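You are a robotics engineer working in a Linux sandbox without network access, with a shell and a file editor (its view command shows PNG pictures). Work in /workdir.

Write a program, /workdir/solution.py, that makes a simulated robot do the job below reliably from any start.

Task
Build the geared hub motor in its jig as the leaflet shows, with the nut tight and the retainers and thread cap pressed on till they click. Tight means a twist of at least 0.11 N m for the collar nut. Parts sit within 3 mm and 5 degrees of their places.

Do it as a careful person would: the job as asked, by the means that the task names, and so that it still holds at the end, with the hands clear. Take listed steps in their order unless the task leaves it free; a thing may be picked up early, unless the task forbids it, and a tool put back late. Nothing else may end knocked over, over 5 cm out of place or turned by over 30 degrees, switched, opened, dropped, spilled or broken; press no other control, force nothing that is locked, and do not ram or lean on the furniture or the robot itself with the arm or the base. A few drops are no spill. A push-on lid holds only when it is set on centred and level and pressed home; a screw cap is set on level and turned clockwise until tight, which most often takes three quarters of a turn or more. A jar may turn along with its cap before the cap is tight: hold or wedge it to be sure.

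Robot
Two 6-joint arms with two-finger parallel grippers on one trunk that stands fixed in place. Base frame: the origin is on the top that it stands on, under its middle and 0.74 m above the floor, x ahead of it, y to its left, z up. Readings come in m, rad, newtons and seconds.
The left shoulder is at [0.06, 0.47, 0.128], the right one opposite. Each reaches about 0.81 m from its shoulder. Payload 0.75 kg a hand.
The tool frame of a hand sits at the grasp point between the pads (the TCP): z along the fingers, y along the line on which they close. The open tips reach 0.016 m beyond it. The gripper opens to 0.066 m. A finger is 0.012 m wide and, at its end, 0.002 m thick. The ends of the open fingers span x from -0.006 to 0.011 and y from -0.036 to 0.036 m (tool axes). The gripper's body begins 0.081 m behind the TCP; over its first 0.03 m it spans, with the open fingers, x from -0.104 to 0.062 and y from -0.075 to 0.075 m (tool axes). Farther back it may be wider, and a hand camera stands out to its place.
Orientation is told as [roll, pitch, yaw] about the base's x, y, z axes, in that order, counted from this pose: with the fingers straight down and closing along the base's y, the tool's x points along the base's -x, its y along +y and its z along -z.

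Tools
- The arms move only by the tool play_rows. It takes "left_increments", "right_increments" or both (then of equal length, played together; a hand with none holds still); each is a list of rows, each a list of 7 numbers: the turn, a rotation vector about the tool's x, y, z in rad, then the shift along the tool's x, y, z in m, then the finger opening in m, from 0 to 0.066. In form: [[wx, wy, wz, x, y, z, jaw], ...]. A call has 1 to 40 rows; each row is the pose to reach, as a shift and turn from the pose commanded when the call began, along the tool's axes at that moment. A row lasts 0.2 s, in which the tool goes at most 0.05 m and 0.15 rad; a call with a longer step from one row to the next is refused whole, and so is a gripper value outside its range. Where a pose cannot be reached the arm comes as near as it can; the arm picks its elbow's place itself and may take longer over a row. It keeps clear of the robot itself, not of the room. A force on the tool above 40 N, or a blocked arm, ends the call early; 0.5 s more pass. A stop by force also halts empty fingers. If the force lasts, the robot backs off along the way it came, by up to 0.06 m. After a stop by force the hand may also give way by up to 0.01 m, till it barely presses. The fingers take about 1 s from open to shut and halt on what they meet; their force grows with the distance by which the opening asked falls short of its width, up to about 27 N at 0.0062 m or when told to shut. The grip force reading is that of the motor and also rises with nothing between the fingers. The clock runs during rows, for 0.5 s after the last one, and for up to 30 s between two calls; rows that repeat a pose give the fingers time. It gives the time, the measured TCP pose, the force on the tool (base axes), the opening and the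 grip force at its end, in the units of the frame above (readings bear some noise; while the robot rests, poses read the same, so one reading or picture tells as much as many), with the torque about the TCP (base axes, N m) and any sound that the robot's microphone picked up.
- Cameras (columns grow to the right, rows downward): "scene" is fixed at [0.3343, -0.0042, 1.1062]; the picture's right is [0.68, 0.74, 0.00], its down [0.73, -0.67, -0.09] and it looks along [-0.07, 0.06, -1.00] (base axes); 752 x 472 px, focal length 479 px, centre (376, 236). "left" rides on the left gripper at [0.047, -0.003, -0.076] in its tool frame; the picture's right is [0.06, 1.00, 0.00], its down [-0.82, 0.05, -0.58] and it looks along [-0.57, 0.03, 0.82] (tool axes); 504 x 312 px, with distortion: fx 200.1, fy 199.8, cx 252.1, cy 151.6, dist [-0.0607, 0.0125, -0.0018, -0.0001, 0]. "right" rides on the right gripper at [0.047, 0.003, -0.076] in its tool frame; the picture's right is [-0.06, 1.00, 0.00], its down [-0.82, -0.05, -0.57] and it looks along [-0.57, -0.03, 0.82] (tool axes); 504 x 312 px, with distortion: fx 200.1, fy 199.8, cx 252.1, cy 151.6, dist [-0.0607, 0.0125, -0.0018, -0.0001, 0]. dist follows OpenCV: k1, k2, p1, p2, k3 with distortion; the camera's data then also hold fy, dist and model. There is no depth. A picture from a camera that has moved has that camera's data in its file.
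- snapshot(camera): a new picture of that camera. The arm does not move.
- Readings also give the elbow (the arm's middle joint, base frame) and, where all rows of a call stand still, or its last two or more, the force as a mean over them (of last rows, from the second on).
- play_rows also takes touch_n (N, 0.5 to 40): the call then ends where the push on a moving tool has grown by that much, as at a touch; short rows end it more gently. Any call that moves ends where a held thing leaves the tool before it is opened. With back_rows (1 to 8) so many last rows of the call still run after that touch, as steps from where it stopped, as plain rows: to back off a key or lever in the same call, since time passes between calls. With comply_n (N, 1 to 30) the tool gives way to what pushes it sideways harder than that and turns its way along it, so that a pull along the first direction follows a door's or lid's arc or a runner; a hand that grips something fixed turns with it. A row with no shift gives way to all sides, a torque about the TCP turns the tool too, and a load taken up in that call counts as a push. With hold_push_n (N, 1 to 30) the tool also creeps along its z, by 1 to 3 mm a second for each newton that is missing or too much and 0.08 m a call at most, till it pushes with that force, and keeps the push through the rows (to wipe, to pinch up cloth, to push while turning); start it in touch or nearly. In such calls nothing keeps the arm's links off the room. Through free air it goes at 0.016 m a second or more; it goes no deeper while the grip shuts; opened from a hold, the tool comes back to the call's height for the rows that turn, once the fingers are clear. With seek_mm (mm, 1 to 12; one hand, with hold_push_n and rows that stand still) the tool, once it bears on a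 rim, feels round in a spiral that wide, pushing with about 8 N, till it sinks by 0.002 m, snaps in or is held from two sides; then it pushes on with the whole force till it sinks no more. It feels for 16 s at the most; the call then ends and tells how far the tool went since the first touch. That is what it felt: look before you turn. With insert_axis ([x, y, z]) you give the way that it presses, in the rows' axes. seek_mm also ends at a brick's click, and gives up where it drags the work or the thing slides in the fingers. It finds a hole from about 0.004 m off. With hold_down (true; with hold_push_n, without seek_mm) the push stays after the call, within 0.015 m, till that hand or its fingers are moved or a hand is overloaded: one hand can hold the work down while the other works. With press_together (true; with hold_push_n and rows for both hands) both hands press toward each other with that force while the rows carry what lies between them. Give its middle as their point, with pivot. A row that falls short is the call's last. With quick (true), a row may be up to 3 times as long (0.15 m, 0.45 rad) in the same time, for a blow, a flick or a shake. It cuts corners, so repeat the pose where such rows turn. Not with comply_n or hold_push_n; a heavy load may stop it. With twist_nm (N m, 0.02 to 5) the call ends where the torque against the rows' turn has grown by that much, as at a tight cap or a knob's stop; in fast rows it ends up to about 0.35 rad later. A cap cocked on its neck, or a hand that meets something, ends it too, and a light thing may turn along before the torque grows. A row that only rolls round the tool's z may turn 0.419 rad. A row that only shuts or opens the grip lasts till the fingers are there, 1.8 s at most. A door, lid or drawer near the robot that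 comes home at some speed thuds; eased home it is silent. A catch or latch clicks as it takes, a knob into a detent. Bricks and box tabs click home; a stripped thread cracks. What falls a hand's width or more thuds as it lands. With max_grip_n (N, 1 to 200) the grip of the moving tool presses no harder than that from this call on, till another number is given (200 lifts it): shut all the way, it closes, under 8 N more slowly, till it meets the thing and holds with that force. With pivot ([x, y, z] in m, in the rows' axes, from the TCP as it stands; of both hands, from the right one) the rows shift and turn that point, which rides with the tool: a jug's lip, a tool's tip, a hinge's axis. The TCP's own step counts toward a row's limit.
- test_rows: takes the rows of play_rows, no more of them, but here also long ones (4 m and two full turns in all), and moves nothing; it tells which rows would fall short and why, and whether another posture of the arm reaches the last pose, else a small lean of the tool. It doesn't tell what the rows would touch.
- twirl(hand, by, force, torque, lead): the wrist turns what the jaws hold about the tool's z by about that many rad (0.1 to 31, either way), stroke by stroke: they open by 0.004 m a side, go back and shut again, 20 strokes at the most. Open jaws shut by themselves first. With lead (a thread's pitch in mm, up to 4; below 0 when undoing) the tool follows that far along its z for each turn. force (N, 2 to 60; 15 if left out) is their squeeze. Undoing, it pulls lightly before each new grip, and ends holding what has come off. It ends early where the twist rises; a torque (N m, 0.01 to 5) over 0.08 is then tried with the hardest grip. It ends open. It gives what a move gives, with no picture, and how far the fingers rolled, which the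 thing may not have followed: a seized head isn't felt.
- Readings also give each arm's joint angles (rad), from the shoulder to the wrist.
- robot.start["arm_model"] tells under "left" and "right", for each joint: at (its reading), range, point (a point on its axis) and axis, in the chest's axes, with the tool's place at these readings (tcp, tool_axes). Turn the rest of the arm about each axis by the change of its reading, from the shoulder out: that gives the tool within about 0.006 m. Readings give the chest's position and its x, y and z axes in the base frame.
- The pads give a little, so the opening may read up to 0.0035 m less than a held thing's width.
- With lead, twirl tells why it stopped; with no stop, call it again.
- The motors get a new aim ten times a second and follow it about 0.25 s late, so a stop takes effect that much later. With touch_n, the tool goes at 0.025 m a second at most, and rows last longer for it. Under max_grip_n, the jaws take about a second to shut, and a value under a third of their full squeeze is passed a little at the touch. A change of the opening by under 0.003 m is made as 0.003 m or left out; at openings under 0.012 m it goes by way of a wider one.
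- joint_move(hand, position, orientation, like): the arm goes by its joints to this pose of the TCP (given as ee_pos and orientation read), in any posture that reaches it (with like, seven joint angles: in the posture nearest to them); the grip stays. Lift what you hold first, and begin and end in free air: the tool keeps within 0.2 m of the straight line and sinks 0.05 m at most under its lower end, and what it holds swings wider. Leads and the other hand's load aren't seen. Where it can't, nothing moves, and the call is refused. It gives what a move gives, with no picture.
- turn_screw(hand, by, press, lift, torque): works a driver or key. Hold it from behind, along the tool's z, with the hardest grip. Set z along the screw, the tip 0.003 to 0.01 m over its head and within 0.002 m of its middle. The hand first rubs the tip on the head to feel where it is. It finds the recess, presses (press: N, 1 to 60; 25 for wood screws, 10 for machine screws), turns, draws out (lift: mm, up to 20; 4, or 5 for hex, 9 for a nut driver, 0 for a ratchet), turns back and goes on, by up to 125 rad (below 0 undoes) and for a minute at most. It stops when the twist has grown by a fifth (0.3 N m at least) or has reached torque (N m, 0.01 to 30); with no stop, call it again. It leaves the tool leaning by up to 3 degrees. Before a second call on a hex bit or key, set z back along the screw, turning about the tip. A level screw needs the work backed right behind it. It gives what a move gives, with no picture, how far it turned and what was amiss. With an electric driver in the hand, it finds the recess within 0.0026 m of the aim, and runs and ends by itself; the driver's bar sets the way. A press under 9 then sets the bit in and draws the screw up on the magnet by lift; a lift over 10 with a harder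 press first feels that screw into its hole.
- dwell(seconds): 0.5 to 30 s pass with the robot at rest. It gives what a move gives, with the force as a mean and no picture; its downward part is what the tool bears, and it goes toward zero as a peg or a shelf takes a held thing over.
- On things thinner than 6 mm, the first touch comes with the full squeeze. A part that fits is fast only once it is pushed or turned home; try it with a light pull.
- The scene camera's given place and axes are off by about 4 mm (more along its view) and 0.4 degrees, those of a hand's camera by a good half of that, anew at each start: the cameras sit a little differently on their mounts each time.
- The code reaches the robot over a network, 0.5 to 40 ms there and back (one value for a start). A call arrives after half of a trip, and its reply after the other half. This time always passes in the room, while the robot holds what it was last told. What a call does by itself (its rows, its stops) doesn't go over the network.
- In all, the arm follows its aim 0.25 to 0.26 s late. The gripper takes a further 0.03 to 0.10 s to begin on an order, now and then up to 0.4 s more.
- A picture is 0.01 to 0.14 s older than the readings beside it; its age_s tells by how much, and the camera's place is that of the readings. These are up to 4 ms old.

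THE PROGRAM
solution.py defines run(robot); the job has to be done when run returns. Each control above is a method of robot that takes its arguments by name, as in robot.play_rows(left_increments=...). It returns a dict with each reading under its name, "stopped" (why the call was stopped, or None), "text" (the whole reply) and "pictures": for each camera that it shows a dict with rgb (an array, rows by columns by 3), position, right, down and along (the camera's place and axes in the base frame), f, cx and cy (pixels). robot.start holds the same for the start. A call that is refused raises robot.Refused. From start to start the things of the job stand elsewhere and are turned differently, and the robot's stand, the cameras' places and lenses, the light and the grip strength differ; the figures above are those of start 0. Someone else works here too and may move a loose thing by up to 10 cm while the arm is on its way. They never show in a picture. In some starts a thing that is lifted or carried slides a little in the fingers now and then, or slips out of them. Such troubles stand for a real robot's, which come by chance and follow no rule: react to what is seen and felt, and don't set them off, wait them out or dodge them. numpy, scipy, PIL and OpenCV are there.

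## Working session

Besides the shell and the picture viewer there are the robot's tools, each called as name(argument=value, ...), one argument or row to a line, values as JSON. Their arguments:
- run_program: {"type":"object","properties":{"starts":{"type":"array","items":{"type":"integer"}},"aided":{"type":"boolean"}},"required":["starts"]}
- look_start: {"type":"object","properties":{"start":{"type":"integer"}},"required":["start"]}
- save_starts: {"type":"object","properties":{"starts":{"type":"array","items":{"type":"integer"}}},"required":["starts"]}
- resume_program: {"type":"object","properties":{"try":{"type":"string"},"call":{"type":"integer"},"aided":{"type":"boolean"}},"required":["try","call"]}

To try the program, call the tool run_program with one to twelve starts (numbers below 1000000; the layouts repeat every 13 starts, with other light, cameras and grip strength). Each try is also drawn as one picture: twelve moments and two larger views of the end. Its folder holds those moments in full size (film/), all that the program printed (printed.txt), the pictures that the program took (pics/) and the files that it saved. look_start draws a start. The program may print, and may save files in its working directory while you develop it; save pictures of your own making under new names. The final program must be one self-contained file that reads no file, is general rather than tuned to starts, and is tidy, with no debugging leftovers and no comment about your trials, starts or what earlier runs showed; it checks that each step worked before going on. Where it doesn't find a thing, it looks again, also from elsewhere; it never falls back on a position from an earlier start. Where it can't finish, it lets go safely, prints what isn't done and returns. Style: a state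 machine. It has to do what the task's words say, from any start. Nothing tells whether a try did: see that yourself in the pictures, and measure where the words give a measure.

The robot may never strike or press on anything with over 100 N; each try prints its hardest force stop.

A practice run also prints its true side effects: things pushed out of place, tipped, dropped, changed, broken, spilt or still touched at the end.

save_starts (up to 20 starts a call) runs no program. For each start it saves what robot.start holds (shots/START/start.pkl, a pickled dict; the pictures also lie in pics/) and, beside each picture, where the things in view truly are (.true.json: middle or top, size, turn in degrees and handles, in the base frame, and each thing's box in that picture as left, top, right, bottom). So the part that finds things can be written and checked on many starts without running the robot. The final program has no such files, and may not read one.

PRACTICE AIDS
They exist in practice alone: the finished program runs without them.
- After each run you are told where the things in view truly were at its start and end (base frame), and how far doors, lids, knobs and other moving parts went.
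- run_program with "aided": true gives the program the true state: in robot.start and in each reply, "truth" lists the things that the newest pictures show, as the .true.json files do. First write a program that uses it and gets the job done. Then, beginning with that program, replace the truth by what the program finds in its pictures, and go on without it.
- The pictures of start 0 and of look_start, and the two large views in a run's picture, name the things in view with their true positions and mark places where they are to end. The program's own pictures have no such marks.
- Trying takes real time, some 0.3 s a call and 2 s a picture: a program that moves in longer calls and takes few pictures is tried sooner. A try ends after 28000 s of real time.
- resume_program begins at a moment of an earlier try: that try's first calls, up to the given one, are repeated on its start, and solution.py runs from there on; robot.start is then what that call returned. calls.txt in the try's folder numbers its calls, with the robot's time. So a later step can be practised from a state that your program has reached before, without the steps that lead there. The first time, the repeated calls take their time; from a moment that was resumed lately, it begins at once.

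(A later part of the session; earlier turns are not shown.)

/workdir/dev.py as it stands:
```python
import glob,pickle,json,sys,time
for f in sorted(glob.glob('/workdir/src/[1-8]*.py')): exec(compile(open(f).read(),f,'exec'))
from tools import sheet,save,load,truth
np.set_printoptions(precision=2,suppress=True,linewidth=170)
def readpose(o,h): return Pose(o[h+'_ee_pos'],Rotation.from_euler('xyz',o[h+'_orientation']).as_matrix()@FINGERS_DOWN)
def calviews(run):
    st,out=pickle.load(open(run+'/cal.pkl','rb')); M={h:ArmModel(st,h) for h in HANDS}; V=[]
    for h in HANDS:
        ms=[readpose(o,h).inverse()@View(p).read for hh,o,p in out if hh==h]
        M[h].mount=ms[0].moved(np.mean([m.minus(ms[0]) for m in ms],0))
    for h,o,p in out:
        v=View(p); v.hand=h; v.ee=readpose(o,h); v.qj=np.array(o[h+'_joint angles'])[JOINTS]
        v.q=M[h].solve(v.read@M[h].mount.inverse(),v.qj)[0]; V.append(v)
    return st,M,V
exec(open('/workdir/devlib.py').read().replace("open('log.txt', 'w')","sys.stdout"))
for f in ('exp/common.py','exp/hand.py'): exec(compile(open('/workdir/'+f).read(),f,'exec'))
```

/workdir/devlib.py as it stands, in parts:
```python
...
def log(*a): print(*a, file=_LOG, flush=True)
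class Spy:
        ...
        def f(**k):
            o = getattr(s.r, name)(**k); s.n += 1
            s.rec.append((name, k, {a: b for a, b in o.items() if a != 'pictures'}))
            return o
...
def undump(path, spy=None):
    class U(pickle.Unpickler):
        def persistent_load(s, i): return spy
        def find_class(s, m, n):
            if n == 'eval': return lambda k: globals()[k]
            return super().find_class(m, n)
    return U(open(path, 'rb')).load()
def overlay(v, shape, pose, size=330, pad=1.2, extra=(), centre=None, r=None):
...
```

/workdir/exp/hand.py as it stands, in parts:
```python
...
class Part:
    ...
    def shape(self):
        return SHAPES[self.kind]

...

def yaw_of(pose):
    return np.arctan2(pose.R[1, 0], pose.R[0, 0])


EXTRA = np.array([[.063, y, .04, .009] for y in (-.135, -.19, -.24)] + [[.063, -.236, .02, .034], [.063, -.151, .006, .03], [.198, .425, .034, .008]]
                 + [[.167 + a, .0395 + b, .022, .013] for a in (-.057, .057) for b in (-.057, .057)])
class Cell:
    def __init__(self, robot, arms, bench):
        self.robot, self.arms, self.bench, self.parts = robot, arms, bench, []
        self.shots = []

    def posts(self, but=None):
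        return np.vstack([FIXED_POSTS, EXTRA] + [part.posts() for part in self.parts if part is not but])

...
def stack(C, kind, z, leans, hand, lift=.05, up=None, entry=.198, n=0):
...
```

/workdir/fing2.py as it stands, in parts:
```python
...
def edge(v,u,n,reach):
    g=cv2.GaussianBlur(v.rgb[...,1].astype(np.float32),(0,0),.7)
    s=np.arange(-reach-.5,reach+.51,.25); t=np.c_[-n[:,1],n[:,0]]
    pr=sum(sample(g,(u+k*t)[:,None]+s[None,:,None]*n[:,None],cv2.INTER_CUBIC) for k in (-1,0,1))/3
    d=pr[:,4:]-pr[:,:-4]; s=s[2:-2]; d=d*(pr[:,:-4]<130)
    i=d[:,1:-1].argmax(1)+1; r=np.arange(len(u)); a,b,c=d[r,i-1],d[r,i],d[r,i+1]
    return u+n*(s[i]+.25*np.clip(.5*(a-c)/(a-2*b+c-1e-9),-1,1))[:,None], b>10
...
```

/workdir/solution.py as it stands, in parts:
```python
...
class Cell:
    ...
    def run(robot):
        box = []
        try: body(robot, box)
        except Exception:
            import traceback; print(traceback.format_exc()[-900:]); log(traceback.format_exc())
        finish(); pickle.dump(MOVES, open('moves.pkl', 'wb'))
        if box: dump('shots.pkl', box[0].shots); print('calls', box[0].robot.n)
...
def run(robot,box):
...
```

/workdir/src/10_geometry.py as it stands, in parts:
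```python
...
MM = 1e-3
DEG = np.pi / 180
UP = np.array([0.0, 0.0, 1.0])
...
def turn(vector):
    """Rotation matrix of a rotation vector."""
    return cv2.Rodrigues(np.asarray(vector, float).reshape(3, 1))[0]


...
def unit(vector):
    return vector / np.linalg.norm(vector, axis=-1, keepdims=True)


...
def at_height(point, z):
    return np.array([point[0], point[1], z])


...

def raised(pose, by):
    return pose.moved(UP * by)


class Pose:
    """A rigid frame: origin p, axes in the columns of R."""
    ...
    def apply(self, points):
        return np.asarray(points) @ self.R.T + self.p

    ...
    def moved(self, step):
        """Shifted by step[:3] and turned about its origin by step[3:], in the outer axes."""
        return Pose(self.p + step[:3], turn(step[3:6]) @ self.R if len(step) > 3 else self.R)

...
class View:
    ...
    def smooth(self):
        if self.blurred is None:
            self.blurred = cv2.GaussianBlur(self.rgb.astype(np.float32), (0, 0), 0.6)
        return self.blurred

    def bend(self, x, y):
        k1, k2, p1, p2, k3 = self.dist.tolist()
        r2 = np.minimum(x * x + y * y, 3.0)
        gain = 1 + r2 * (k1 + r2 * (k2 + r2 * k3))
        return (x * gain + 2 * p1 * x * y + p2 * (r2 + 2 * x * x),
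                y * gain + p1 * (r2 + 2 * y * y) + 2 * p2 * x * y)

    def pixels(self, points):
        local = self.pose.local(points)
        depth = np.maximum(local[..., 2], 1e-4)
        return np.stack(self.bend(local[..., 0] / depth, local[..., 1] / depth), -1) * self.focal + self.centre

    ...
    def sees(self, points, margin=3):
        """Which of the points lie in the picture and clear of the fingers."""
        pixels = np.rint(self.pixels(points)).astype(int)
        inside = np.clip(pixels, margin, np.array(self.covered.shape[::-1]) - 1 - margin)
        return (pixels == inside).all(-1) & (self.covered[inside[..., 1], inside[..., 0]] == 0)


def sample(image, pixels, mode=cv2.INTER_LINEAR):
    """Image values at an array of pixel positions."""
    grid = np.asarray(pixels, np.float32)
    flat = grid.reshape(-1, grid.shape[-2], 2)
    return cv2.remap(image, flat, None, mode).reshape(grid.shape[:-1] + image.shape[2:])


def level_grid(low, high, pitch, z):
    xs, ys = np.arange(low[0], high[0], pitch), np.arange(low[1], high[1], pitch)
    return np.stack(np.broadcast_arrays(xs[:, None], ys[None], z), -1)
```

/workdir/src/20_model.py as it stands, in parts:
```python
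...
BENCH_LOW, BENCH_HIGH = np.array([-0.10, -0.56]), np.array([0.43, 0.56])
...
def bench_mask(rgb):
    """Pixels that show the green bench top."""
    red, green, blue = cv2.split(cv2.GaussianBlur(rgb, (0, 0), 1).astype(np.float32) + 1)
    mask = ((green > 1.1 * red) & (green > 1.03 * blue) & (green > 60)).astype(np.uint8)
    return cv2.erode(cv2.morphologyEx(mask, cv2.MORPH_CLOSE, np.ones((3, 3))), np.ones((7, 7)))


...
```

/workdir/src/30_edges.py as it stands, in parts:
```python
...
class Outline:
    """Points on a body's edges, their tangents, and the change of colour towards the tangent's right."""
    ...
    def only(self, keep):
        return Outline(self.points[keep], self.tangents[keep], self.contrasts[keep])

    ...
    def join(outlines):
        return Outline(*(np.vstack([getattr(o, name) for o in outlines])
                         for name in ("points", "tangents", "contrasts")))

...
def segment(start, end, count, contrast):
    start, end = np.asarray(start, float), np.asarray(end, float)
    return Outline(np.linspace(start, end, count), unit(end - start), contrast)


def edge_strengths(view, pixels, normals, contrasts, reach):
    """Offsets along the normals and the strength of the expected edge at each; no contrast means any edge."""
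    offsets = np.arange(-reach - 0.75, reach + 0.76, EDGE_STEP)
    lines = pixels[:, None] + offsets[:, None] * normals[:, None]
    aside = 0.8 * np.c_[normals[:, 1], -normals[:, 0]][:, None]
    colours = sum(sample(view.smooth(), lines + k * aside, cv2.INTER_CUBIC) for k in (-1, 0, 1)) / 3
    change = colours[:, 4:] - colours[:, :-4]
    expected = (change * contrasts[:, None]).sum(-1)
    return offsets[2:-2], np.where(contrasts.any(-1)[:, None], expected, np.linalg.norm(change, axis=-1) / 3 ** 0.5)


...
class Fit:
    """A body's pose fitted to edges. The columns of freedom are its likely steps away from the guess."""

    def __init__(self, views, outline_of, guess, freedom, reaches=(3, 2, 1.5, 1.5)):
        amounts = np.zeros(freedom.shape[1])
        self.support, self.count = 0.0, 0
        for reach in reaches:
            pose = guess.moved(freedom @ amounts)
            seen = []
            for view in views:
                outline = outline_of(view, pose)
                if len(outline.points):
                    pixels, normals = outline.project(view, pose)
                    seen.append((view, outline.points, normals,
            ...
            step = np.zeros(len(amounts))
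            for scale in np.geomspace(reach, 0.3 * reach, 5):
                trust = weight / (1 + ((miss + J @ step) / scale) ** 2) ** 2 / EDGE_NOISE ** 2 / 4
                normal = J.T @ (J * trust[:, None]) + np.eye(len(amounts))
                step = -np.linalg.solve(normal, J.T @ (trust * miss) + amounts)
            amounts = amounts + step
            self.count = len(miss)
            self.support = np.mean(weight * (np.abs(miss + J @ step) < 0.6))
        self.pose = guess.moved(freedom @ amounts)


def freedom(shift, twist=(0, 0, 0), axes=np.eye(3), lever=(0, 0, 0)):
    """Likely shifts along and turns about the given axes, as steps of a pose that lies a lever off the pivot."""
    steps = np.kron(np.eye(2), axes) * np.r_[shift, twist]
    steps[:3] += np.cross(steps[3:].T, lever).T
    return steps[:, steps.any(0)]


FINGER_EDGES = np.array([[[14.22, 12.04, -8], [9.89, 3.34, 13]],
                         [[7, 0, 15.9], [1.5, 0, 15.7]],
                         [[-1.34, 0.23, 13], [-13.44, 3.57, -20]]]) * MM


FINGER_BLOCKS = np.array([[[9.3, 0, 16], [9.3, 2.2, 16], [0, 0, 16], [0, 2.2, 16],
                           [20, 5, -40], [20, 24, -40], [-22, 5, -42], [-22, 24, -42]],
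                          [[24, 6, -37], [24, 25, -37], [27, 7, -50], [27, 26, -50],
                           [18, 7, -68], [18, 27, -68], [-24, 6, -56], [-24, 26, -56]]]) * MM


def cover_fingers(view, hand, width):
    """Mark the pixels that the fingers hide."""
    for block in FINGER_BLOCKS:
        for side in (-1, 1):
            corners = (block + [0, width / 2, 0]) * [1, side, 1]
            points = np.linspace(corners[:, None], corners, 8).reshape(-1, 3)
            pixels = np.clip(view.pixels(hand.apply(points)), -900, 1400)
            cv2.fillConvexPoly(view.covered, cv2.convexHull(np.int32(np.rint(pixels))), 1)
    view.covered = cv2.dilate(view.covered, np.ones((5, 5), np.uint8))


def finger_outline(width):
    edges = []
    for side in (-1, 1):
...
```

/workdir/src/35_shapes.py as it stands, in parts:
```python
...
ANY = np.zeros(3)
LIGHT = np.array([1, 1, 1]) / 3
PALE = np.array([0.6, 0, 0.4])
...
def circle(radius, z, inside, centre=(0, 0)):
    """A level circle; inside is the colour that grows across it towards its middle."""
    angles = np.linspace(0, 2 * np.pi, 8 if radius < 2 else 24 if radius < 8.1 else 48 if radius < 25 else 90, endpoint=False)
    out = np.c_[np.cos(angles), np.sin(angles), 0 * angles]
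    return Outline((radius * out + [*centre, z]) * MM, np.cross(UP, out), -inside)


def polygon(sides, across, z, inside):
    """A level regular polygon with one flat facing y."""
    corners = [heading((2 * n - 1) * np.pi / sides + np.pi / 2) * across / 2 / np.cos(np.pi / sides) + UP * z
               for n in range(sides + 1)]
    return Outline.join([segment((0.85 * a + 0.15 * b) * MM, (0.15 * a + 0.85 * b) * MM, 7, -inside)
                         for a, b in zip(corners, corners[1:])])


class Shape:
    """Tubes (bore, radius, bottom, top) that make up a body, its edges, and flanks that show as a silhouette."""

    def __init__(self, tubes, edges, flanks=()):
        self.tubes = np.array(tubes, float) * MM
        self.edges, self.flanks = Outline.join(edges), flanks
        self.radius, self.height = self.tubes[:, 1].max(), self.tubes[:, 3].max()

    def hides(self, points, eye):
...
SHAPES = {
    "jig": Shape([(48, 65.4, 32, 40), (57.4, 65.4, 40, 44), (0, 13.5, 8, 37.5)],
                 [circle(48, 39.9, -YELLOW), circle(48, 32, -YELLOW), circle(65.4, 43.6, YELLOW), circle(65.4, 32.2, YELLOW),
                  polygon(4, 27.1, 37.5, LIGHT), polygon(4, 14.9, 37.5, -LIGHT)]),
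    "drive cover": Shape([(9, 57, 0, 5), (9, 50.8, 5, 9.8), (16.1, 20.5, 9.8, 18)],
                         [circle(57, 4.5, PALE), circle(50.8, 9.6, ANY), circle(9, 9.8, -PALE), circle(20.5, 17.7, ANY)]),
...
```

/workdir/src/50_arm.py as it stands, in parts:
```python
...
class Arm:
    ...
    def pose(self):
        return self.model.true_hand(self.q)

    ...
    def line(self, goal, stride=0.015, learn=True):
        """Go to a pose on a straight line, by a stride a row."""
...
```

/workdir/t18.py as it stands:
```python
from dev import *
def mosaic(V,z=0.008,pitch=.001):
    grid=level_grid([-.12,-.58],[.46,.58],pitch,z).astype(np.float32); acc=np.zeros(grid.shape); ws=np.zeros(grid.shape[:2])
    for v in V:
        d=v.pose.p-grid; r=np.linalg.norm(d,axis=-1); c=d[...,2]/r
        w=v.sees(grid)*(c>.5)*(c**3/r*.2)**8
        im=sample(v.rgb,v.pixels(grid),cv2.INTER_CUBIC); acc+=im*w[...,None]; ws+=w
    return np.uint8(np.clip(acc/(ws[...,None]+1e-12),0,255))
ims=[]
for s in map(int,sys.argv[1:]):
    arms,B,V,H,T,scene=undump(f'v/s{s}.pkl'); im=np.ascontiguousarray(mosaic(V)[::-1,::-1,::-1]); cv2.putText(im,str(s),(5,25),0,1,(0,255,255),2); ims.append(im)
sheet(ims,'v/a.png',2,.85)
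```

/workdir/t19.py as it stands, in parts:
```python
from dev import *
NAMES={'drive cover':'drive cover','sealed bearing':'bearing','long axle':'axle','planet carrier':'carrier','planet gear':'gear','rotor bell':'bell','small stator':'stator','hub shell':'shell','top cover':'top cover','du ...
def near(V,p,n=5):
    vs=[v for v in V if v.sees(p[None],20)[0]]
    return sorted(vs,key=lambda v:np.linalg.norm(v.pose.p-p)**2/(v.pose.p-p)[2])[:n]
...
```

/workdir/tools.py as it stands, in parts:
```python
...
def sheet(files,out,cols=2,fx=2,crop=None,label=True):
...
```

```bash
cd /workdir
cat > src/37_find.py <<'E'


# ---------------------------------------------------------------- finding things by their colours

BENCH_COLOUR = np.array([0.61, 1.0, 0.765])
SEARCH_PITCH = 1.5 * MM
TINTS = ("bench", "pale", "dark", "black", "red", "copper", "yellow", "blue")

# For each thing: the height of its top face, and rings (radius, tint) on and around that face; in mm.
LOOKS = {
    "jig": (42, [(28, "black"), (54, "yellow"), (61, "yellow"), (11, "pale")]),
    "shell": (82, [(54, "black"), (59, "black"), (64, "black"), (80, "bench")]),
    "bell": (27, [(17, "yellow"), (26, "yellow"), (35, "yellow")]),
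    "drive cover": (8, [(5, "dark"), (26, "pale"), (42, "pale"), (54, "pale"), (63, "bench")]),
    "top cover": (8, [(28, "blue"), (42, "blue"), (53, "blue"), (63, "bench")]),
    "carrier": (8, [(15, "pale"), (26, "pale"), (38, "pale"), (47, "bench")]),
    "stator": (20, [(17, "dark"), (25, "copper"), (30, "copper"), (46, "bench")]),
    "stand": (8, [(8, "pale"), (15, "pale"), (21, "pale"), (38, "bench")]),
    "gear": (12, [(2, "dark"), (12, "pale"), (15, "pale"), (23, "bench")]),
    "bearing": (8, [(3, "dark"), (11, "red"), (21, "bench")]),
    "seal": (8, [(9, "black"), (12, "black"), (15, "black"), (24, "bench")]),
    "washer": (4, [(4, "not pale"), (9, "pale"), (13, "pale"), (19, "bench")]),
    "nut": (12, [(2, "dark"), (8, "pale"), (18, "bench")]),
    "spacer": (12, [(2, "dark"), (8, "yellow"), (16, "bench")]),
    "cap": (12, [(2, "not dark"), (2, "yellow"), (6.5, "yellow"), (15, "bench")]),
    "retainer": (8, [(1.5, "red"), (4.5, "red"), (12, "bench")]),
}


def ramp(value, low, high):
    return np.clip((value - low) / (high - low), 0, 1)


def tints_of(view, bench_colour):
    """How much each pixel has of each tint, with the bench top as the reference for light and colour cast."""
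    colour = view.smooth() * (BENCH_COLOUR / bench_colour).astype(np.float32)
    light = colour.max(-1)
    r, g, b = np.moveaxis(colour / (light[..., None] + 1e-3), -1, 0)
    dark = ramp(light, 0.8, 0.55)
    return np.stack([ramp(g - r, 0.1, 0.25) * ramp(g - b, 0, 0.12),
                     ramp(np.minimum(r, b), 0.68, 0.82) * ramp(g, 0.8, 0.88) * ramp(light, 0.55, 0.8),
                     dark,
                     dark * ramp(g - r, 0.25, 0.12) * ramp(b, 0.55, 0.75),
                     ramp(r - g, 0.1, 0.28) * ramp(g - b, 0.25, 0.15) * ramp(light, 0.5, 0.8),
                     ramp(r - g, 0.15, 0.35) * ramp(g - b, 0.05, 0.15),
                     ramp(g - b, 0.12, 0.3) * ramp(r - g, -0.18, -0.05) * ramp(r - g, 0.42, 0.32) * ramp(light, 0.4, 0.65),
                     ramp(b - r, 0.25, 0.45) * ramp(b - g, 0.05, 0.2)], -1)


class TintMap:
    """The tints that some views show at each place of a part of the bench, on any level."""

    def __init__(self, views, low=BENCH_LOW, high=BENCH_HIGH):
        self.views, self.low, self.high, self.levels = views, low, high, {}

    def level(self, z):
        if z not in self.levels:
            grid = level_grid(self.low, self.high, SEARCH_PITCH, z * MM).astype(np.float32)
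            total, weights = np.zeros(grid.shape[:2] + (len(TINTS),), np.float32), np.zeros(grid.shape[:2], np.float32)
            for view in self.views:
                above = view.pose.p[2] - z * MM
                first, last = (np.clip((view.pose.p[:2] + side * 1.5 * above - self.low) / SEARCH_PITCH, 0, None).astype(int)
                               for side in (-1, 1))
                window = slice(first[0], last[0]), slice(first[1], last[1])
                points = grid[window]
                if points.size:
                    distance = np.linalg.norm(points - view.pose.p, axis=-1)
                    weight = view.sees(points) * (above / distance) ** 6 * (0.2 / distance) ** 2
                    tints = tints_of(view, view.bench_colour)
                    total[window] += weight[..., None] * sample(tints, view.pixels(points))
                    weights[window] += weight
            self.levels[z] = total / (weights[..., None] + 1e-9), (weights > 0).astype(np.float32)
        return self.levels[z]

    def likeness(self, kind, base=0):
        """For each place, how well the rings of a thing's look match there, from 0 to 1."""
        top, rings = LOOKS[kind]
        tints, seen = self.level(top + base)
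        logs = []
        for radius, name in rings:
            tint = tints[..., TINTS.index(name.split()[-1])]
            steps = np.arange(-int(radius / 1.5) - 1, int(radius / 1.5) + 2) * SEARCH_PITCH / MM
            ring = ramp(np.abs(np.hypot(steps[:, None], steps) - radius), 1.5, 0).astype(np.float32)
            share, known = (cv2.filter2D(image, -1, ring / ring.sum(), borderType=cv2.BORDER_CONSTANT)
                            for image in (seen - tint if name.startswith("not") else tint, seen))
            logs.append(np.log(np.clip(share / np.maximum(known, 0.5), 0.01, 0.8) / 0.8 * (0.9 + 0.1 * share)))
        return np.exp(0.5 * np.min(logs, 0) + 0.5 * np.mean(logs, 0))

    def places(self, kind, count, base=0):
        """The most likely places of a thing, with their likeness."""
        likeness = cv2.GaussianBlur(self.likeness(kind, base), (0, 0), 0.8)
        found = []
        for _ in range(count):
            row, column = np.unravel_index(likeness.argmax(), likeness.shape)
            found.append((at_height(self.low + SEARCH_PITCH * np.array([row, column]), base * MM), likeness[row, column]))
            cv2.circle(likeness, (int(column), int(row)), int(LOOKS[kind][1][-1][0] / 1.5), 0, -1)
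        return found
E
cat > t23.py <<'E'
from t19 import *
COUNT={'gear':3,'retainer':3,'bearing':2,'washer':0}
for s in map(int,sys.argv[2:]):
    arms,B,V,H,T,scene=undump(f'v/s{s}.pkl'); U=H if sys.argv[1]=='h' else V
    for v in U: v.bench_colour=np.median(v.rgb[bench_mask(v.rgb)>0],0)
    t0=time.time(); M=TintMap(U); line=[]
    for k in LOOKS:
        n=COUNT.get(k,1); f=M.places(k,n+1); line.append('%s %s|%d'%(k[:4],'%d'%(f[n-1][1]*100) if n else '',f[n][1]*100))
    print(s,' '.join(line),'%.0fs'%(time.time()-t0),flush=True)
E
export OMP_NUM_THREADS=1 OPENBLAS_NUM_THREADS=1; python t23.py a 0 1 2 3 4 5 6 > v/o1.txt & python t23.py a 7 8 9 10 11 12 > v/o2.txt; wait; cat v/o1.txt v/o2.txt
```

```text
0 jig 99|64 shel 81|81 bell 98|64 driv 99|40 top  99|39 carr 99|84 stat 99|30 stan 99|87 gear 92|63 bear 88|29 seal 98|77 wash |69 nut 98|78 spac 97|52 cap 99|60 reta 98|50 8s
1 jig 94|58 shel 88|77 bell 98|59 driv 98|55 top  99|38 carr 99|84 stat 98|29 stan 99|86 gear 95|65 bear 95|33 seal 99|79 wash |68 nut 98|63 spac 93|55 cap 99|61 reta 99|68 8s
2 jig 95|59 shel 97|81 bell 98|61 driv 99|45 top  99|40 carr 99|85 stat 98|30 stan 99|86 gear 93|62 bear 95|34 seal 99|78 wash |66 nut 95|62 spac 98|50 cap 99|69 reta 99|62 9s
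3 jig 98|59 shel 86|82 bell 98|60 driv 97|49 top  99|38 carr 99|84 stat 98|28 stan 99|89 gear 93|63 bear 92|33 seal 99|83 wash |72 nut 99|73 spac 96|53 cap 99|62 reta 98|53 9s
4 jig 97|62 shel 93|79 bell 99|59 driv 98|41 top  99|50 carr 99|83 stat 98|29 stan 99|85 gear 95|65 bear 92|34 seal 99|80 wash |69 nut 98|71 spac 96|52 cap 99|61 reta 99|52 9s
5 jig 98|63 shel 88|81 bell 98|61 driv 87|47 top  99|39 carr 98|85 stat 98|29 stan 99|87 gear 93|66 bear 92|32 seal 99|79 wash |63 nut 97|69 spac 97|49 cap 99|63 reta 98|52 9s
6 jig 97|61 shel 85|83 bell 98|61 driv 98|46 top  99|40 carr 99|85 stat 98|30 stan 99|85 gear 89|61 bear 93|33 seal 98|79 wash |63 nut 97|64 spac 98|50 cap 99|65 reta 98|54 9s
7 jig 99|62 shel 82|76 bell 98|62 driv 98|39 top  98|38 carr 99|85 stat 98|28 stan 99|87 gear 92|63 bear 87|29 seal 98|78 wash |69 nut 99|78 spac 93|49 cap 99|63 reta 98|48 9s
8 jig 98|63 shel 89|82 bell 98|62 driv 96|41 top  99|39 carr 99|85 stat 98|28 stan 99|86 gear 91|62 bear 88|32 seal 99|79 wash |61 nut 98|74 spac 98|49 cap 99|64 reta 98|46 9s
9 jig 98|59 shel 80|80 bell 99|68 driv 99|42 top  99|40 carr 99|70 stat 99|28 stan 99|85 gear 96|60 bear 94|33 seal 99|75 wash |68 nut 98|69 spac 98|49 cap 99|63 reta 99|56 8s
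10 jig 98|65 shel 98|84 bell 99|71 driv 99|46 top  99|40 carr 99|84 stat 99|30 stan 99|86 gear 91|66 bear 93|34 seal 99|75 wash |68 nut 92|77 spac 99|49 cap 99|62 reta 99|55 9s
11 jig 96|61 shel 81|80 bell 98|64 driv 97|44 top  99|39 carr 99|83 stat 99|29 stan 99|85 gear 95|64 bear 91|33 seal 99|77 wash |69 nut 98|74 spac 94|50 cap 99|66 reta 98|50 9s
12 jig 98|62 shel 84|84 bell 98|65 driv 99|40 top  99|40 carr 99|84 stat 99|28 stan 99|88 gear 93|59 bear 90|26 seal 99|75 wash |64 nut 98|70 spac 98|50 cap 99|61 reta 99|52 8s
```

```bash
cd /workdir; for r in 013 014 015 016 021 022 025 029 030 031 032 034; do echo "#### $r"; python - <<E
s=open('runs/${r}_start0/solution.py').read()
i=s.rfind('@guarded'); i=i if i>0 else s.rfind('def run(')
print(s[i:][:2300])
E
done
```

```text
#### 013
@guarded
def run(robot,box):
    robot=Spy(robot); arms,B=survey(robot); C=Cell(robot,arms,B); box.append(C)
    C.parts=[Part(k,Pose([x,y,z],turn(UP*(k=='carrier')*31*DEG))) for k,x,y,z in START0]
    checkpoint(C,'survey')
    J=C.find('jig').pose
    p=C.find('drive cover'); seat=raised(J,.040)
    arm,lean,side,a1,a2=C.plan(p,seat,.044,['right'],[-20,-10,0,10,20])
    C.pick(p,arm,a1,lean,side); C.put(p,arm,seat,.044,a2); C.release(p,arm,.04); p.fitted=True
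    checkpoint(C,'cover')
    cover=p
    p=C.find('bearing'); seat=Pose(at_height(cover.pose.p,.054))
    arm,lean,side,a1,a2=C.plan(p,seat,.058,['right'],[-20,-10,0,10,20])
    C.pick(p,arm,a1,lean,side); C.put(p,arm,seat,.058,a2); C.release(p,arm,.04); p.fitted=True
    checkpoint(C,'bearing')

#### 014
@guarded
def run(robot,box):
    C=restore(robot,'/workdir/runs/013_start0/ck_bearing.pkl'); box.append(C); arm=C.arms['right']
    b=[p for p in C.parts if p.kind=='bearing'][0]
    press(C,arm,b.pose.apply([0,0,.010]),75*DEG,0,.022,depth=.003)
    log(arm.reply['text'], arm.reply.keys())
    b.pose=raised(b.pose,-.004); relook(C,arm,b)
    checkpoint(C,'pressed')

#### 015
@guarded
def run(robot,box):
    C=restore(robot,'/workdir/runs/014_start0/ck_pressed.pkl'); box.append(C); arm=C.arms['right']; L=C.arms['left']
    b=[p for p in C.parts if p.kind=='bearing'][0]
    p=C.find('axle'); mid=p.pose.apply([0,0,.1])
    V=[observe(C,arm,mid,a*DEG,20*DEG,.19,'axle',30*DEG) for a in (200,125)]
    loose=freedom([2*MM,2*MM,0],[1.5*DEG,1.5*DEG,0])
    fit=Fit(V,p.shape.outline,p.pose,loose,(6,3,2,1.5,1.5)); log('axle',fit.pose.p*1000,fit.pose.R[:2,2]/DEG,fit.support); p.pose=fit.pose
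    for v in V: C.show(v,p,p.pose)
    seat=Pose(at_height(b.pose.p,.013)); sq=np.arange(4)*90*DEG
    arm,lean,side,a1,a2=C.plan(p,seat,.06,['right'],[-20,-10,0,10,20],takes=sq,puts=sq)
    C.pick(p,arm,a1,lean,side,loose=loose*.15)
    checkpoint(C,'axle_held')
    hover=raised(C.seat_goal(arm,seat,a2),.059); arm.travel(arm.posture(hover),C.posts(p))
    v=C.in_hand(arm,p,'hover'); full(v,p.shape,arm.pose@arm.hold)
    w=observe(C,L,at_height(seat.p,.1),-150*DEG,25*DEG,.22,'side',25*DEG)
    g=arm.pose@arm.hold
    fit=Fit([v,w],p.shape.outline,g,freedom([1*MM]*3,[2*DEG,2*DEG,0],lever=g.p-arm.pose.apply(TIP)),(6,3,2,1.5,1.5))
    log('two views',fit.pose.minus(g)*1000,fit.support); full(w,p.shape,fit.pose)
    arm.hold=arm.pose.inverse()@fit.pose
    checkpoint(C,'axle_hover')
    C.put(p,arm,seat,.06,a2,over=6*MM)
    w=C.look(L,'side'); full(w,p.shape,arm.pose@arm.hold)
    C.release(p,arm,.04); p.fitted=True
    w=C.look(L,'side'); full(w,p.shape,p.pose)
    checkpoint(C,'axle')

#### 016
@guarded
def run(robot,box):
    C=restore(robot,'/workdir/runs/015_start0/ck_axle.pkl'); box.append(C); arm=C.arms['right']; L=C.arms['left']
    b=[p for p in C.parts if p.kind=='bearing'][0]; ax=[p for p in C.parts if p.kind=='axle'][0]
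    ax.pose=Pose(at_height(b.pose.p,.012)); top=ax.pose.apply([0,0,.186])
    park(C,L)
    V=[observe(C,arm,top-UP*.02,a*DEG,l*DEG,.135,'axle',22*DEG) for a,l in ((130,25),(45,25),(90,10))]
    dump('V.pkl',V)
    fit=Fit(V,ax.shape.outline,ax.pose,freedom([.3*MM,.3*MM,0],[1*DEG,1*DEG,0],lever=[0,0,-.04]),(6,3,2,1.5,1.5)); top=fit.pose.apply([0,0,.186]); log('axle',fit.pose.p*1000,top*1000,fit.support)
    for v in V: TILES.append(overlay(v,ax.shape,fit.pose,300,1,centre=top-UP*.01,r=.022))
    ax.pose=fit.pose
    checkpoint(C,'axle_seen')
    p=C.find('carrier'); seat=Pose(at_height(top,.063))
    arm,lean,side,a1,a2=C.plan(p,seat,.198,['right'],[30,35,40,45,50,-45,-50])
    C.pick(p,arm,a1,lean,side,lift=.05)
    C.put(p,arm,seat,.198,a2,over=4*MM); C.release(p,arm,.13); p.fitted=True
    checkpoint(C,'carrier')

#### 021
@guarded
def run(robot,box):
    C=restore(robot,'/workdir/runs/016_start0/ck_axle_seen.pkl'); box.append(C); arm=C.arms['right']; L=C.arms['left']
    ax=[p for p in C.parts if p.kind=='axle'][0]; top=ax.pose.apply([0,0,.186])
    p=C.find('carrier'); seat=Pose(at_height(top,.063),turn(UP*(arm.bearing(top)+np.pi)))
    arm,lean,side,a1,a2=C.plan(p,seat,.198,['right'],[30,35,40,45,50,-40,-45,-50],period=120)
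    C.pick(p,arm,a1,lean,side,lift=.05)
    C.put(p,arm,seat,.198,a2,over=4*MM); C.release(p,arm,.13); p.fitted=True
    car=p; car.pose=Pose(at_height(top,.063),car.pose.R)
    V=[observe(C,arm,at_height(top,.08),a*DEG,15*DEG,.16,'carrier',10*DEG) for a in (120,50)]
    fit=Fit(V,car.shape.outline,car.pose,freedom([1*MM]*3,[.5*DEG,.5*DEG,3*DEG]),(6,3,2,1.5,1.5)); log('carrier',fit.pose.p*1000,turn_of(fit.pose.R)/DEG,fit.support); car.pose=fit.pose
    for v in V: C.show(v,car,car.pose)
    checkpoint(C,'carrier')
    for pin in PINS:
        p=C.find('gear'); seat=Pose(car.pose.apply(np.r_[pin,10]*MM))
        arm,lean,side,a1,a2=C.plan(p,seat,.092,['right'],[10,20,30,40,50])
        C.pick(p,arm,a1,lean,side); C.put(p,arm,seat,.092,a2,over=3*MM); C.release(p,arm,.035); p.fitted=True
    checkpoint(C,'gears')
    seats=[Pose(car.pose.apply(np.r_[pin,22]*MM)) for pin in PINS]
    for k in (1,0,0):
        p=C.find('retainer',k)
        arm,lean,side,a1,a2=C.plan(p,seats,.092,HANDS,[10,20,30,40,50]); seat=C.seat; seats.remove(seat)
        park(C,C.arms['left' if arm.hand=='right' else 'right'])
        C.pick(p,arm,a1,lean,side); goal=C.put(p,arm,seat,.092,a2,over=0); push(C,arm,goal,(5,10,15,20,25,30),arm.hold.p); C.in_hand(arm,p,'pushed'); p.pose=arm.pose@arm.hold; C.release(p,arm,.035); p.fitted=True
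    checkpoint(C,'retainers')
    arm=C.arms['right']; park(C,L)
    p=C.find('bell'); seat=Pose(at_height(top,.073))
    arm,lean,side,a1,a2=C.plan(p,seat,.198,['right'],[-30,-20,-10,0,10,20,30])
    C.pick(p,arm,a1,lean,side,lift=.05); full(C.shots[-1][0],p.shape,C.shots[-1][2])
    checkpoint(C,'bell_held')

#### 022
@guarded
def run(robot,box):
    C=restore(robot,'/workdir/runs/021_start0/ck_carrier.pkl'); box.append(C); arm=C.arms['right']; L=C.arms['left']
    ax=[p for p in C.parts if p.kind=='axle'][0]; top=ax.pose.apply([0,0,.186])
    car=[p for p in C.parts if p.kind=='carrier'][0]
    seats=[Pose(car.pose.apply(np.r_[pin,10]*MM)) for pin in PINS]
    for k in (2,0,0):
        p=C.find('gear',k)
        arm,lean,side,a1,a2=C.plan(p,seats,.092,['right'],[10,20,30,40]); seat=C.seat; seats.remove(seat)
        C.pick(p,arm,a1,lean,side); C.put(p,arm,seat,.092,a2,over=3*MM); C.release(p,arm,.035); p.fitted=True
    checkpoint(C,'gears')
    seats=[Pose(car.pose.apply(np.r_[pin,22]*MM)) for pin in PINS]
    for k in (1,0,0):
        p=C.find('retainer',k)
        arm,lean,side,a1,a2=C.plan(p,seats,.092,HANDS,[10,20,30,40,50]); seat=C.seat; seats.remove(seat)
        park(C,C.arms['left' if arm.hand=='right' else 'right'])
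        C.pick(p,arm,a1,lean,side); goal=C.put(p,arm,seat,.092,a2,over=0); push(C,arm,goal,(5,10,15,20,25,30),arm.hold.p); C.in_hand(arm,p,'pushed'); p.pose=arm.pose@arm.hold; C.release(p,arm,.035); p.fitted=True
    checkpoint(C,'retainers')
    arm=C.arms['right']; park(C,L)
    p=C.find('bell'); seat=Pose(at_height(top,.073))
    arm,lean,side,a1,a2=C.plan(p,seat,.198,['right'],[-30,-20,-10,0,10,20,30])
    C.pick(p,arm,a1,lean,side,lift=.05); full(C.shots[-1][0],p.shape,C.shots[-1][2])
    checkpoint(C,'bell_held')

#### 025
@guarded
def run(robot,box):
    C=restore(robot,'/workdir/runs/022_start0/ck_gears.pkl'); box.append(C); arm=C.arms['right']; L=C.arms['left']
    gears=[p for p in C.parts if p.kind=='gear']
    for g in gears: g.pose=Pose(at_height(g.pose.p,.074))
    for k in (1,0,0):
        p=C.find('retainer',k); seats=[Pose(at_height(g.pose.p,.0865)) for g in gears]
        arm,lean,side,a1,a2=C.plan(p,seats,.092,HANDS,[10,20,30,40,50]); seat=C.seat; g=gears.pop(seats.index(seat))
        park(C,C.arms['left' if arm.hand=='right' else 'right'])
        C.pick(p,arm,a1,lean,side); goal=C.put(p,arm,seat,.092,a2,over=-1*MM,base=g); p.pose=arm.pose@arm.hold; C.release(p,arm,.02); p.fitted=True
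        p.pose=Pose(at_height(p.pose.p,.087)); 
        tap(C,arm,at_height(g.pose.p,.096),a2,lean,0,(2,5,8,11,14,17,20,23)); arm.grip(.04); relook(C,arm,p)
    checkpoint(C,'retainers'); TILES.clear()
    stack(C,'bell',.073,[-30,-20,-10,0,10,20,30],'right')
    stack(C,'stator',.101,[-30,-20,-10,0,10,20,30],'left')
    stack(C,'shell',.045,[-30,-20,-10,0,10,20,30],'left')

#### 029
@guarded
def run(robot,box):
    C=restore(robot,'/workdir/runs/025_start0/ck_stator.pkl'); box.append(C); arm=C.arms['left']
    top=see_axle(C,arm); p=C.find('shell'); seat=Pose(at_height(top,.056))
    arm,lean,side,a1,a2=C.plan(p,seat,.198,['left'],[0],lift=.04)
    C.pick(p,arm,a1,lean,side,lift=.02); at=arm.pose
    arm.line(raised(at,.05),.02); arm.line(at,.02); C.in_hand(arm,p,'shaken')
    arm.grip(0.0,max_grip_n=18); log(arm.reply['left_grasp_force']); C.in_hand(arm,p,'weak')
    arm.line(raised(at,.05),.02); arm.line(at,.02); C.in_hand(arm,p,'weak shaken')
    arm.grip(0.0,max_grip_n=200); C.in_hand(arm,p,'strong')
    C.put(p,arm,seat,.198,a2,over=0); C.in_hand(arm,p,'down'); p.pose=Pose(at_height(p.pose.p,.0455),p.pose.R); C.release(p,arm,.1); p.fitted=True
    checkpoint(C,'shell')

#### 030
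@guarded
def run(robot,box):
    C=restore(robot,'/workdir/runs/029_start0/ck_shell.pkl'); box.append(C); arm=C.arms['left']
    sh=[p for p in C.parts if p.kind=='shell'][0]; sh.pose=Pose([.1672,.0395,.0455],sh.pose.R)
    p=stack(C,'top cover',.1334,[0,-10,10],'left')
    GRIPS['bearing']=Grip(32,1.5,0,14,0)
    top=see_axle(C,arm); p=C.find('bearing'); seat=Pose(at_height(top,.150))
    arm,lean,side,a1,a2=C.plan(p,seat,.198,['left'],[0],lift=.04)
    C.pick(p,arm,a1,lean,side,lift=.04); C.a2=a2
    arm.travel(C.seat_goal(arm,Pose(top+UP*.065),a2),C.posts(p),.7)
    checkpoint(C,'bearing_held')
    for dx,dy in [(0,0),(1,0),(-1,0),(0,1.5),(0,-1.5),(2,0),(-2,0),(0,0)]:
        log('TRIAL',dx,dy)
        top=axle_from_hover(C,arm,p,'%g %g'%(dx,dy))
        goal=C.seat_goal(arm,Pose(top+(dx*heading(a2)+dy*heading(a2+np.pi/2))*MM),a2); A=turn(UP*a2)
        def rep(tag):
            h=arm.pose@arm.hold; log('   ',tag,(h.p-top)@A*1000,'tilt',h.R[:,2]@A[:,:2]/DEG,'F',np.array(arm.reply['left_ft_force'])@A,'w %.1f'%(arm.width*1000))
        arm.line(raised(goal,.012),.012); rep('12')
        arm.line(raised(goal,.003),.003); rep('3')
        arm.settle(raised(goal,.003),arm.hold.p,across=.5*MM,height=2*MM); rep('settled')
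        for h in (-1,-5,-12):
            arm.line(raised(goal,h*MM),.002,learn=False); rep(h)
        C.in_hand(arm,p,'in'); rep('seen')
        arm.line(raised(goal,.005),.004,learn=False); arm.line(raised(goal,.065),.012)

#### 031
@guarded
def run(robot,box):
    C=restore(robot,'/workdir/runs/030_start0/ck_bearing_held.pkl'); box.append(C); arm=C.arms['left']
    GRIPS['bearing']=Grip(32,1.5,0,14,0); GRIPS['seal']=Grip(36,1.5,0,14,0); GRIPS['spacer']=Grip(20,2,0,14,0)
    thread(C,'bearing',.1394,.019,pick=False)
    thread(C,'seal',.1494,.019,leans=(0,-15,15))
    thread(C,'spacer',.158,.015,leans=(0,-15,15),most=12)

#### 032
@guarded
def run(robot,box):
    C=restore(robot,'/workdir/runs/031_start0/ck_bearing.pkl'); box.append(C); arm=C.arms['left']
    GRIPS['seal']=Grip(36,1.5,0,14,0); GRIPS['spacer']=Grip(20,2,0,14,0)
    GRIPOPT['max_grip_n']=9
    thread(C,'seal',.1494,.019,leans=(0,-15,15))
    GRIPOPT['max_grip_n']=200
    thread(C,'spacer',.158,.015,leans=(0,-15,15),most=12)
    thread(C,'washer',.172,.019,leans=(0,-15,15),most=12)

#### 034
@guarded
def run(robot,box):
    C=restore(robot,'/workdir/runs/032_start0/ck_washer.pkl'); box.append(C); arm=C.arms['left']; axis_info(arm); axis_info(C.arms['right'])
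    GRIPS['nut']=Grip(19,4,0,14,0)
    p=C.find('nut'); top=np.array([.1685,.0391,.198])
    V=[observe(C,arm,p.pose.p,az*DEG,-30*DEG,.13,'nut',30*DEG) for az in (270,320)]
    fit=max((Fit(V,p.shape.outline,Pose(p.pose.p,turn(UP*a*DEG)),freedom([3*MM,3*MM,0],[0,0,5*DEG]),(6,3,2,1.5,1.5)) for a in range(0,60,10)),key=lambda f:f.support); p.pose=fit.pose; log(p.pose.p,yaw_of(p.pose)/DEG,fit.support)
    for v in V: C.show(v,p,p.pose)
    arm,lean,side,a1,a2=C.plan(p,Pose(at_height(top,.180)),.198,['left'],[-15,-20,-25,-30,-35],lift=.04,facets=60)
    C.pick(p,arm,a1,lean,side,lift=.04)
    arm.travel(C.seat_goal(arm,Pose(top+UP*.02),a2),C.posts(p),.7); C.in_hand(arm,p,'hover'); goal=C.seat_goal(arm,Pose(top),a2); A=turn(UP*a2); C.a2=a2
    def rep(tag):
        h=arm.pose@arm.hold; log('   ',tag,(h.p-top)@A*1000,'tilt',h.R[:,2]@A[:,:2]/DEG,'F',np.array(arm.reply['left_ft_force'])@A,'T',np.array(arm.reply['left_wrist_torque']),'w %.1f'%(arm.width*1000),'q',arm.q)
    arm.line(raised(goal,.012),.012); rep('12'); arm.line(raised(goal,.004),.003); rep('4')
    arm.settle(raised(goal,.003),arm.hold.p,across=.5*MM,height=2*MM); rep('settled')
    checkpoint(C,'nut_near')
    for h in np.arange(-.002,-.03,-.004):
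        arm.line(raised(goal,h),.002,learn=False); rep('%.0f'%(h*1000))
        if (arm.pose@arm.hold).p[2]-top[2]-h>2.5*MM: break
    C.in_hand(arm,p,'on'); checkpoint(C,'nut_on')
    p.pose=arm.pose@arm.hold; arm.play([arm.q+arm.slack.lead(arm.q)]); C.release(p,arm,.03); checkpoint(C,'nut_let')
```

```bash
cd /workdir; cp -r src src_old; python - <<'E'
p='src/30_edges.py'; s=open(p).read()
s=s.replace('''    def __init__(self, views, outline_of, guess, freedom, reaches=(3, 2, 1.5, 1.5)):
        amounts = np.zeros(freedom.shape[1])
''','''    def __init__(self, views, outline_of, guess, freedom, reaches=(3, 2, 1.5, 1.5), start=0.0):
        amounts = np.zeros(freedom.shape[1]) + start
''')
s=s.replace('''        self.pose = guess.moved(freedom @ amounts)


def freedom(''','''        self.pose = guess.moved(freedom @ amounts)
        self.merit = self.support - 0.006 * amounts @ amounts


def edge_merits(views, outline_of, guess, steps):
    """For each step away from the guess, how well the outline then lies on edges."""
    turns = Rotation.from_rotvec(steps[:, 3:]).as_matrix() @ guess.R
    merits = [np.zeros((len(steps), 1))]
    for view in views:
        outline = outline_of(view, guess)
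        outline = outline.only(slice(None, None, len(outline.points) // 120 + 1))
        if len(outline.points):
            pixels, ahead = (view.pixels(points @ turns.transpose(0, 2, 1) + (guess.p + steps[:, None, :3]))
                             for points in (outline.points, outline.points + 1e-4 * outline.tangents))
            along, slope = unit(ahead - pixels + 1e-12), sample(view.gradient(), pixels)
            change = slope[..., 3:] * along[..., :1] - slope[..., :3] * along[..., 1:]
            merits.append(np.tanh(expected_part(change, outline.contrasts) / 10))
    return np.hstack(merits).mean(1)


def best_fit(views, outline_of, guesses, freedom, tries=600):
    """The best of the fits that begin at the most promising ones of many poses round the guesses."""
    amounts = np.random.default_rng(0).normal(0, 1.2, (tries, freedom.shape[1])) * (np.arange(tries) > 0)[:, None]
    merits = np.array([edge_merits(views, outline_of, guess, amounts @ freedom.T) for guess in guesses])
    merits -= 0.006 * (amounts ** 2).sum(1)
    fits = []
    for _ in range(4):
        n, best = np.unravel_index(merits.argmax(), merits.shape)
        fits.append(Fit(views, outline_of, guesses[n], freedom, (2.5, 1.5, 1.5), amounts[best]))
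        merits[n, np.linalg.norm(amounts - amounts[best], axis=1) < 0.5] = -np.inf
    return max(fits, key=lambda fit: fit.merit)


def freedom(''')
s=s.replace('''def edge_strengths(view, pixels, normals, contrasts, reach):
    """Offsets along the normals and the strength of the expected edge at each; no contrast means any edge."""
''','''def expected_part(change, contrasts):
    """How much of a change of colour is the expected one; no contrast means that any will do."""
    return np.where(contrasts.any(-1), (change * contrasts).sum(-1), np.linalg.norm(change, axis=-1) / 3 ** 0.5)


def edge_strengths(view, pixels, normals, contrasts, reach):
    """Offsets along the normals and the strength of the expected edge at each."""
''')
s=s.replace('''    change = colours[:, 4:] - colours[:, :-4]
    expected = (change * contrasts[:, None]).sum(-1)
    return offsets[2:-2], np.where(contrasts.any(-1)[:, None], expected, np.linalg.norm(change, axis=-1) / 3 ** 0.5)
''','''    return offsets[2:-2], expected_part(colours[:, 4:] - colours[:, :-4], contrasts[:, None])
''')
open(p,'w').write(s)

p='src/10_geometry.py'; s=open(p).read()
s=s.replace('''    def bend(self''','''    def gradient(self):
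        return np.dstack([cv2.Sobel(self.smooth(), -1, *order, scale=1 / 8) for order in ((1, 0), (0, 1))])

    def bend(self''')
s=s.replace('''def raised(pose, by):''','''def yaw_of(pose):
    return np.arctan2(pose.R[1, 0], pose.R[0, 0])


def tilt_of(pose):
    return np.arccos(np.clip(pose.R[2, 2], -1, 1))


def upright(point, yaw=0.0):
    return Pose(point, turn(UP * yaw))


def raised(pose, by):''')
open(p,'w').write(s)

p='src/35_shapes.py'; s=open(p).read()
s=s.replace('''class Shape:''','''def rectangle(x0, x1, y0, y1, z, inside):
    corners = np.array([[x1, y0, z], [x1, y1, z], [x0, y1, z], [x0, y0, z], [x1, y0, z]]) * MM
    return Outline.join([segment(0.9 * a + 0.1 * b, 0.1 * a + 0.9 * b, int(np.linalg.norm(b - a) / 0.006) + 4, -inside)
                         for a, b in zip(corners, corners[1:])])


class Shape:''')
s=s.replace('''                  polygon(4, 27.1, 37.5, LIGHT), polygon(4, 14.9, 37.5, -LIGHT)]),
''','''                  polygon(4, 27.1, 37.5, LIGHT), polygon(4, 14.9, 37.5, -LIGHT), rectangle(-75, 75, -75, 75, 8, -LIGHT)]),
    "holder": Shape([(0, 13, 8, 33)],
                    [rectangle(-32.5, 32.5, -32.5, 135, 8, PALE), polygon(4, 27, 33, ANY)]),
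    "stand": Shape([(0, 5.4, 8, 20)],
                   [rectangle(-24, 24, -24, 24, 8, PALE)]),
''')
open(p,'w').write(s)
E
cat > t24.py <<'E'
from t19 import *
ims=[]
for s in (0,4,9):
    arms,B,V,H,T,scene=undump(f'v/s{s}.pkl')
    for v in V: v.bench_colour=np.median(v.rgb[bench_mask(v.rgb)>0],0)
    M=TintMap(V); K={k:g for k,g,u,d in undump('v/known.pkl')[s][1]}
    for k,p in (('jig',M.places('jig',1)[0][0]),('holder',at_height(K['axle'].p,0)),('stand',M.places('stand',1)[0][0])):
        vs=near(V,p,4); t0=time.time(); f=best_fit(vs,SHAPES[k].outline,[upright(p)],freedom([2*MM,2*MM,0],[0,0,2*DEG])); print(s,k,(f.pose.p-p)*1000,f.pose.p*1000,yaw_of(f.pose)/DEG,f.support,time.time()-t0)
        for v in vs[:2]: ims.append(overlay(v,SHAPES[k],f.pose,330,1.1,centre=f.pose.apply([0,.04*(k=='holder'),.01]),r={'jig':.1,'holder':.1,'stand':.035}[k]))
sheet(ims,'v/a.png',6,1)
E
python t24.py
```

```text
0 jig [-1.07 -0.55  0.  ] [167.43  39.45   0.  ] 0.2565026036193672 0.6019527591548051 0.14572763442993164
0 holder [-1.72 -2.06  0.  ] [  62.04 -238.06    0.  ] -0.32207833646201084 0.3869422682384239 0.07992744445800781
0 stand [-2.5  -0.41  0.  ] [194.5  423.59   0.  ] 0.21850100863065275 0.4779874213836478 0.05421257019042969
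4 jig [0.38 1.   0.  ] [210.88 -10.     0.  ] -0.22727681097701616 0.6777555316175972 0.14525079727172852
4 holder [-2.22 -2.17  0.  ] [ 102.73 -286.74    0.  ] -0.7386666463464825 0.4086880198636073 0.08677053451538086
4 stand [-1.66 -0.06  0.  ] [240.34 374.44   0.  ] 0.03250509036838334 0.510752688172043 0.05951380729675293
9 jig [0.01 0.34 0.  ] [176.01 -58.66   0.  ] -0.25884312555665795 0.7402418850462278 0.14885592460632324
9 holder [ 2.35 -0.52  0.  ] [  72.22 -333.92    0.  ] -0.6639048270680736 0.47846263976198367 0.08995437622070312
9 stand [-1.96  1.83  0.  ] [207.04 326.83   0.  ] -0.3310132726012081 0.38 0.054361820220947266
```

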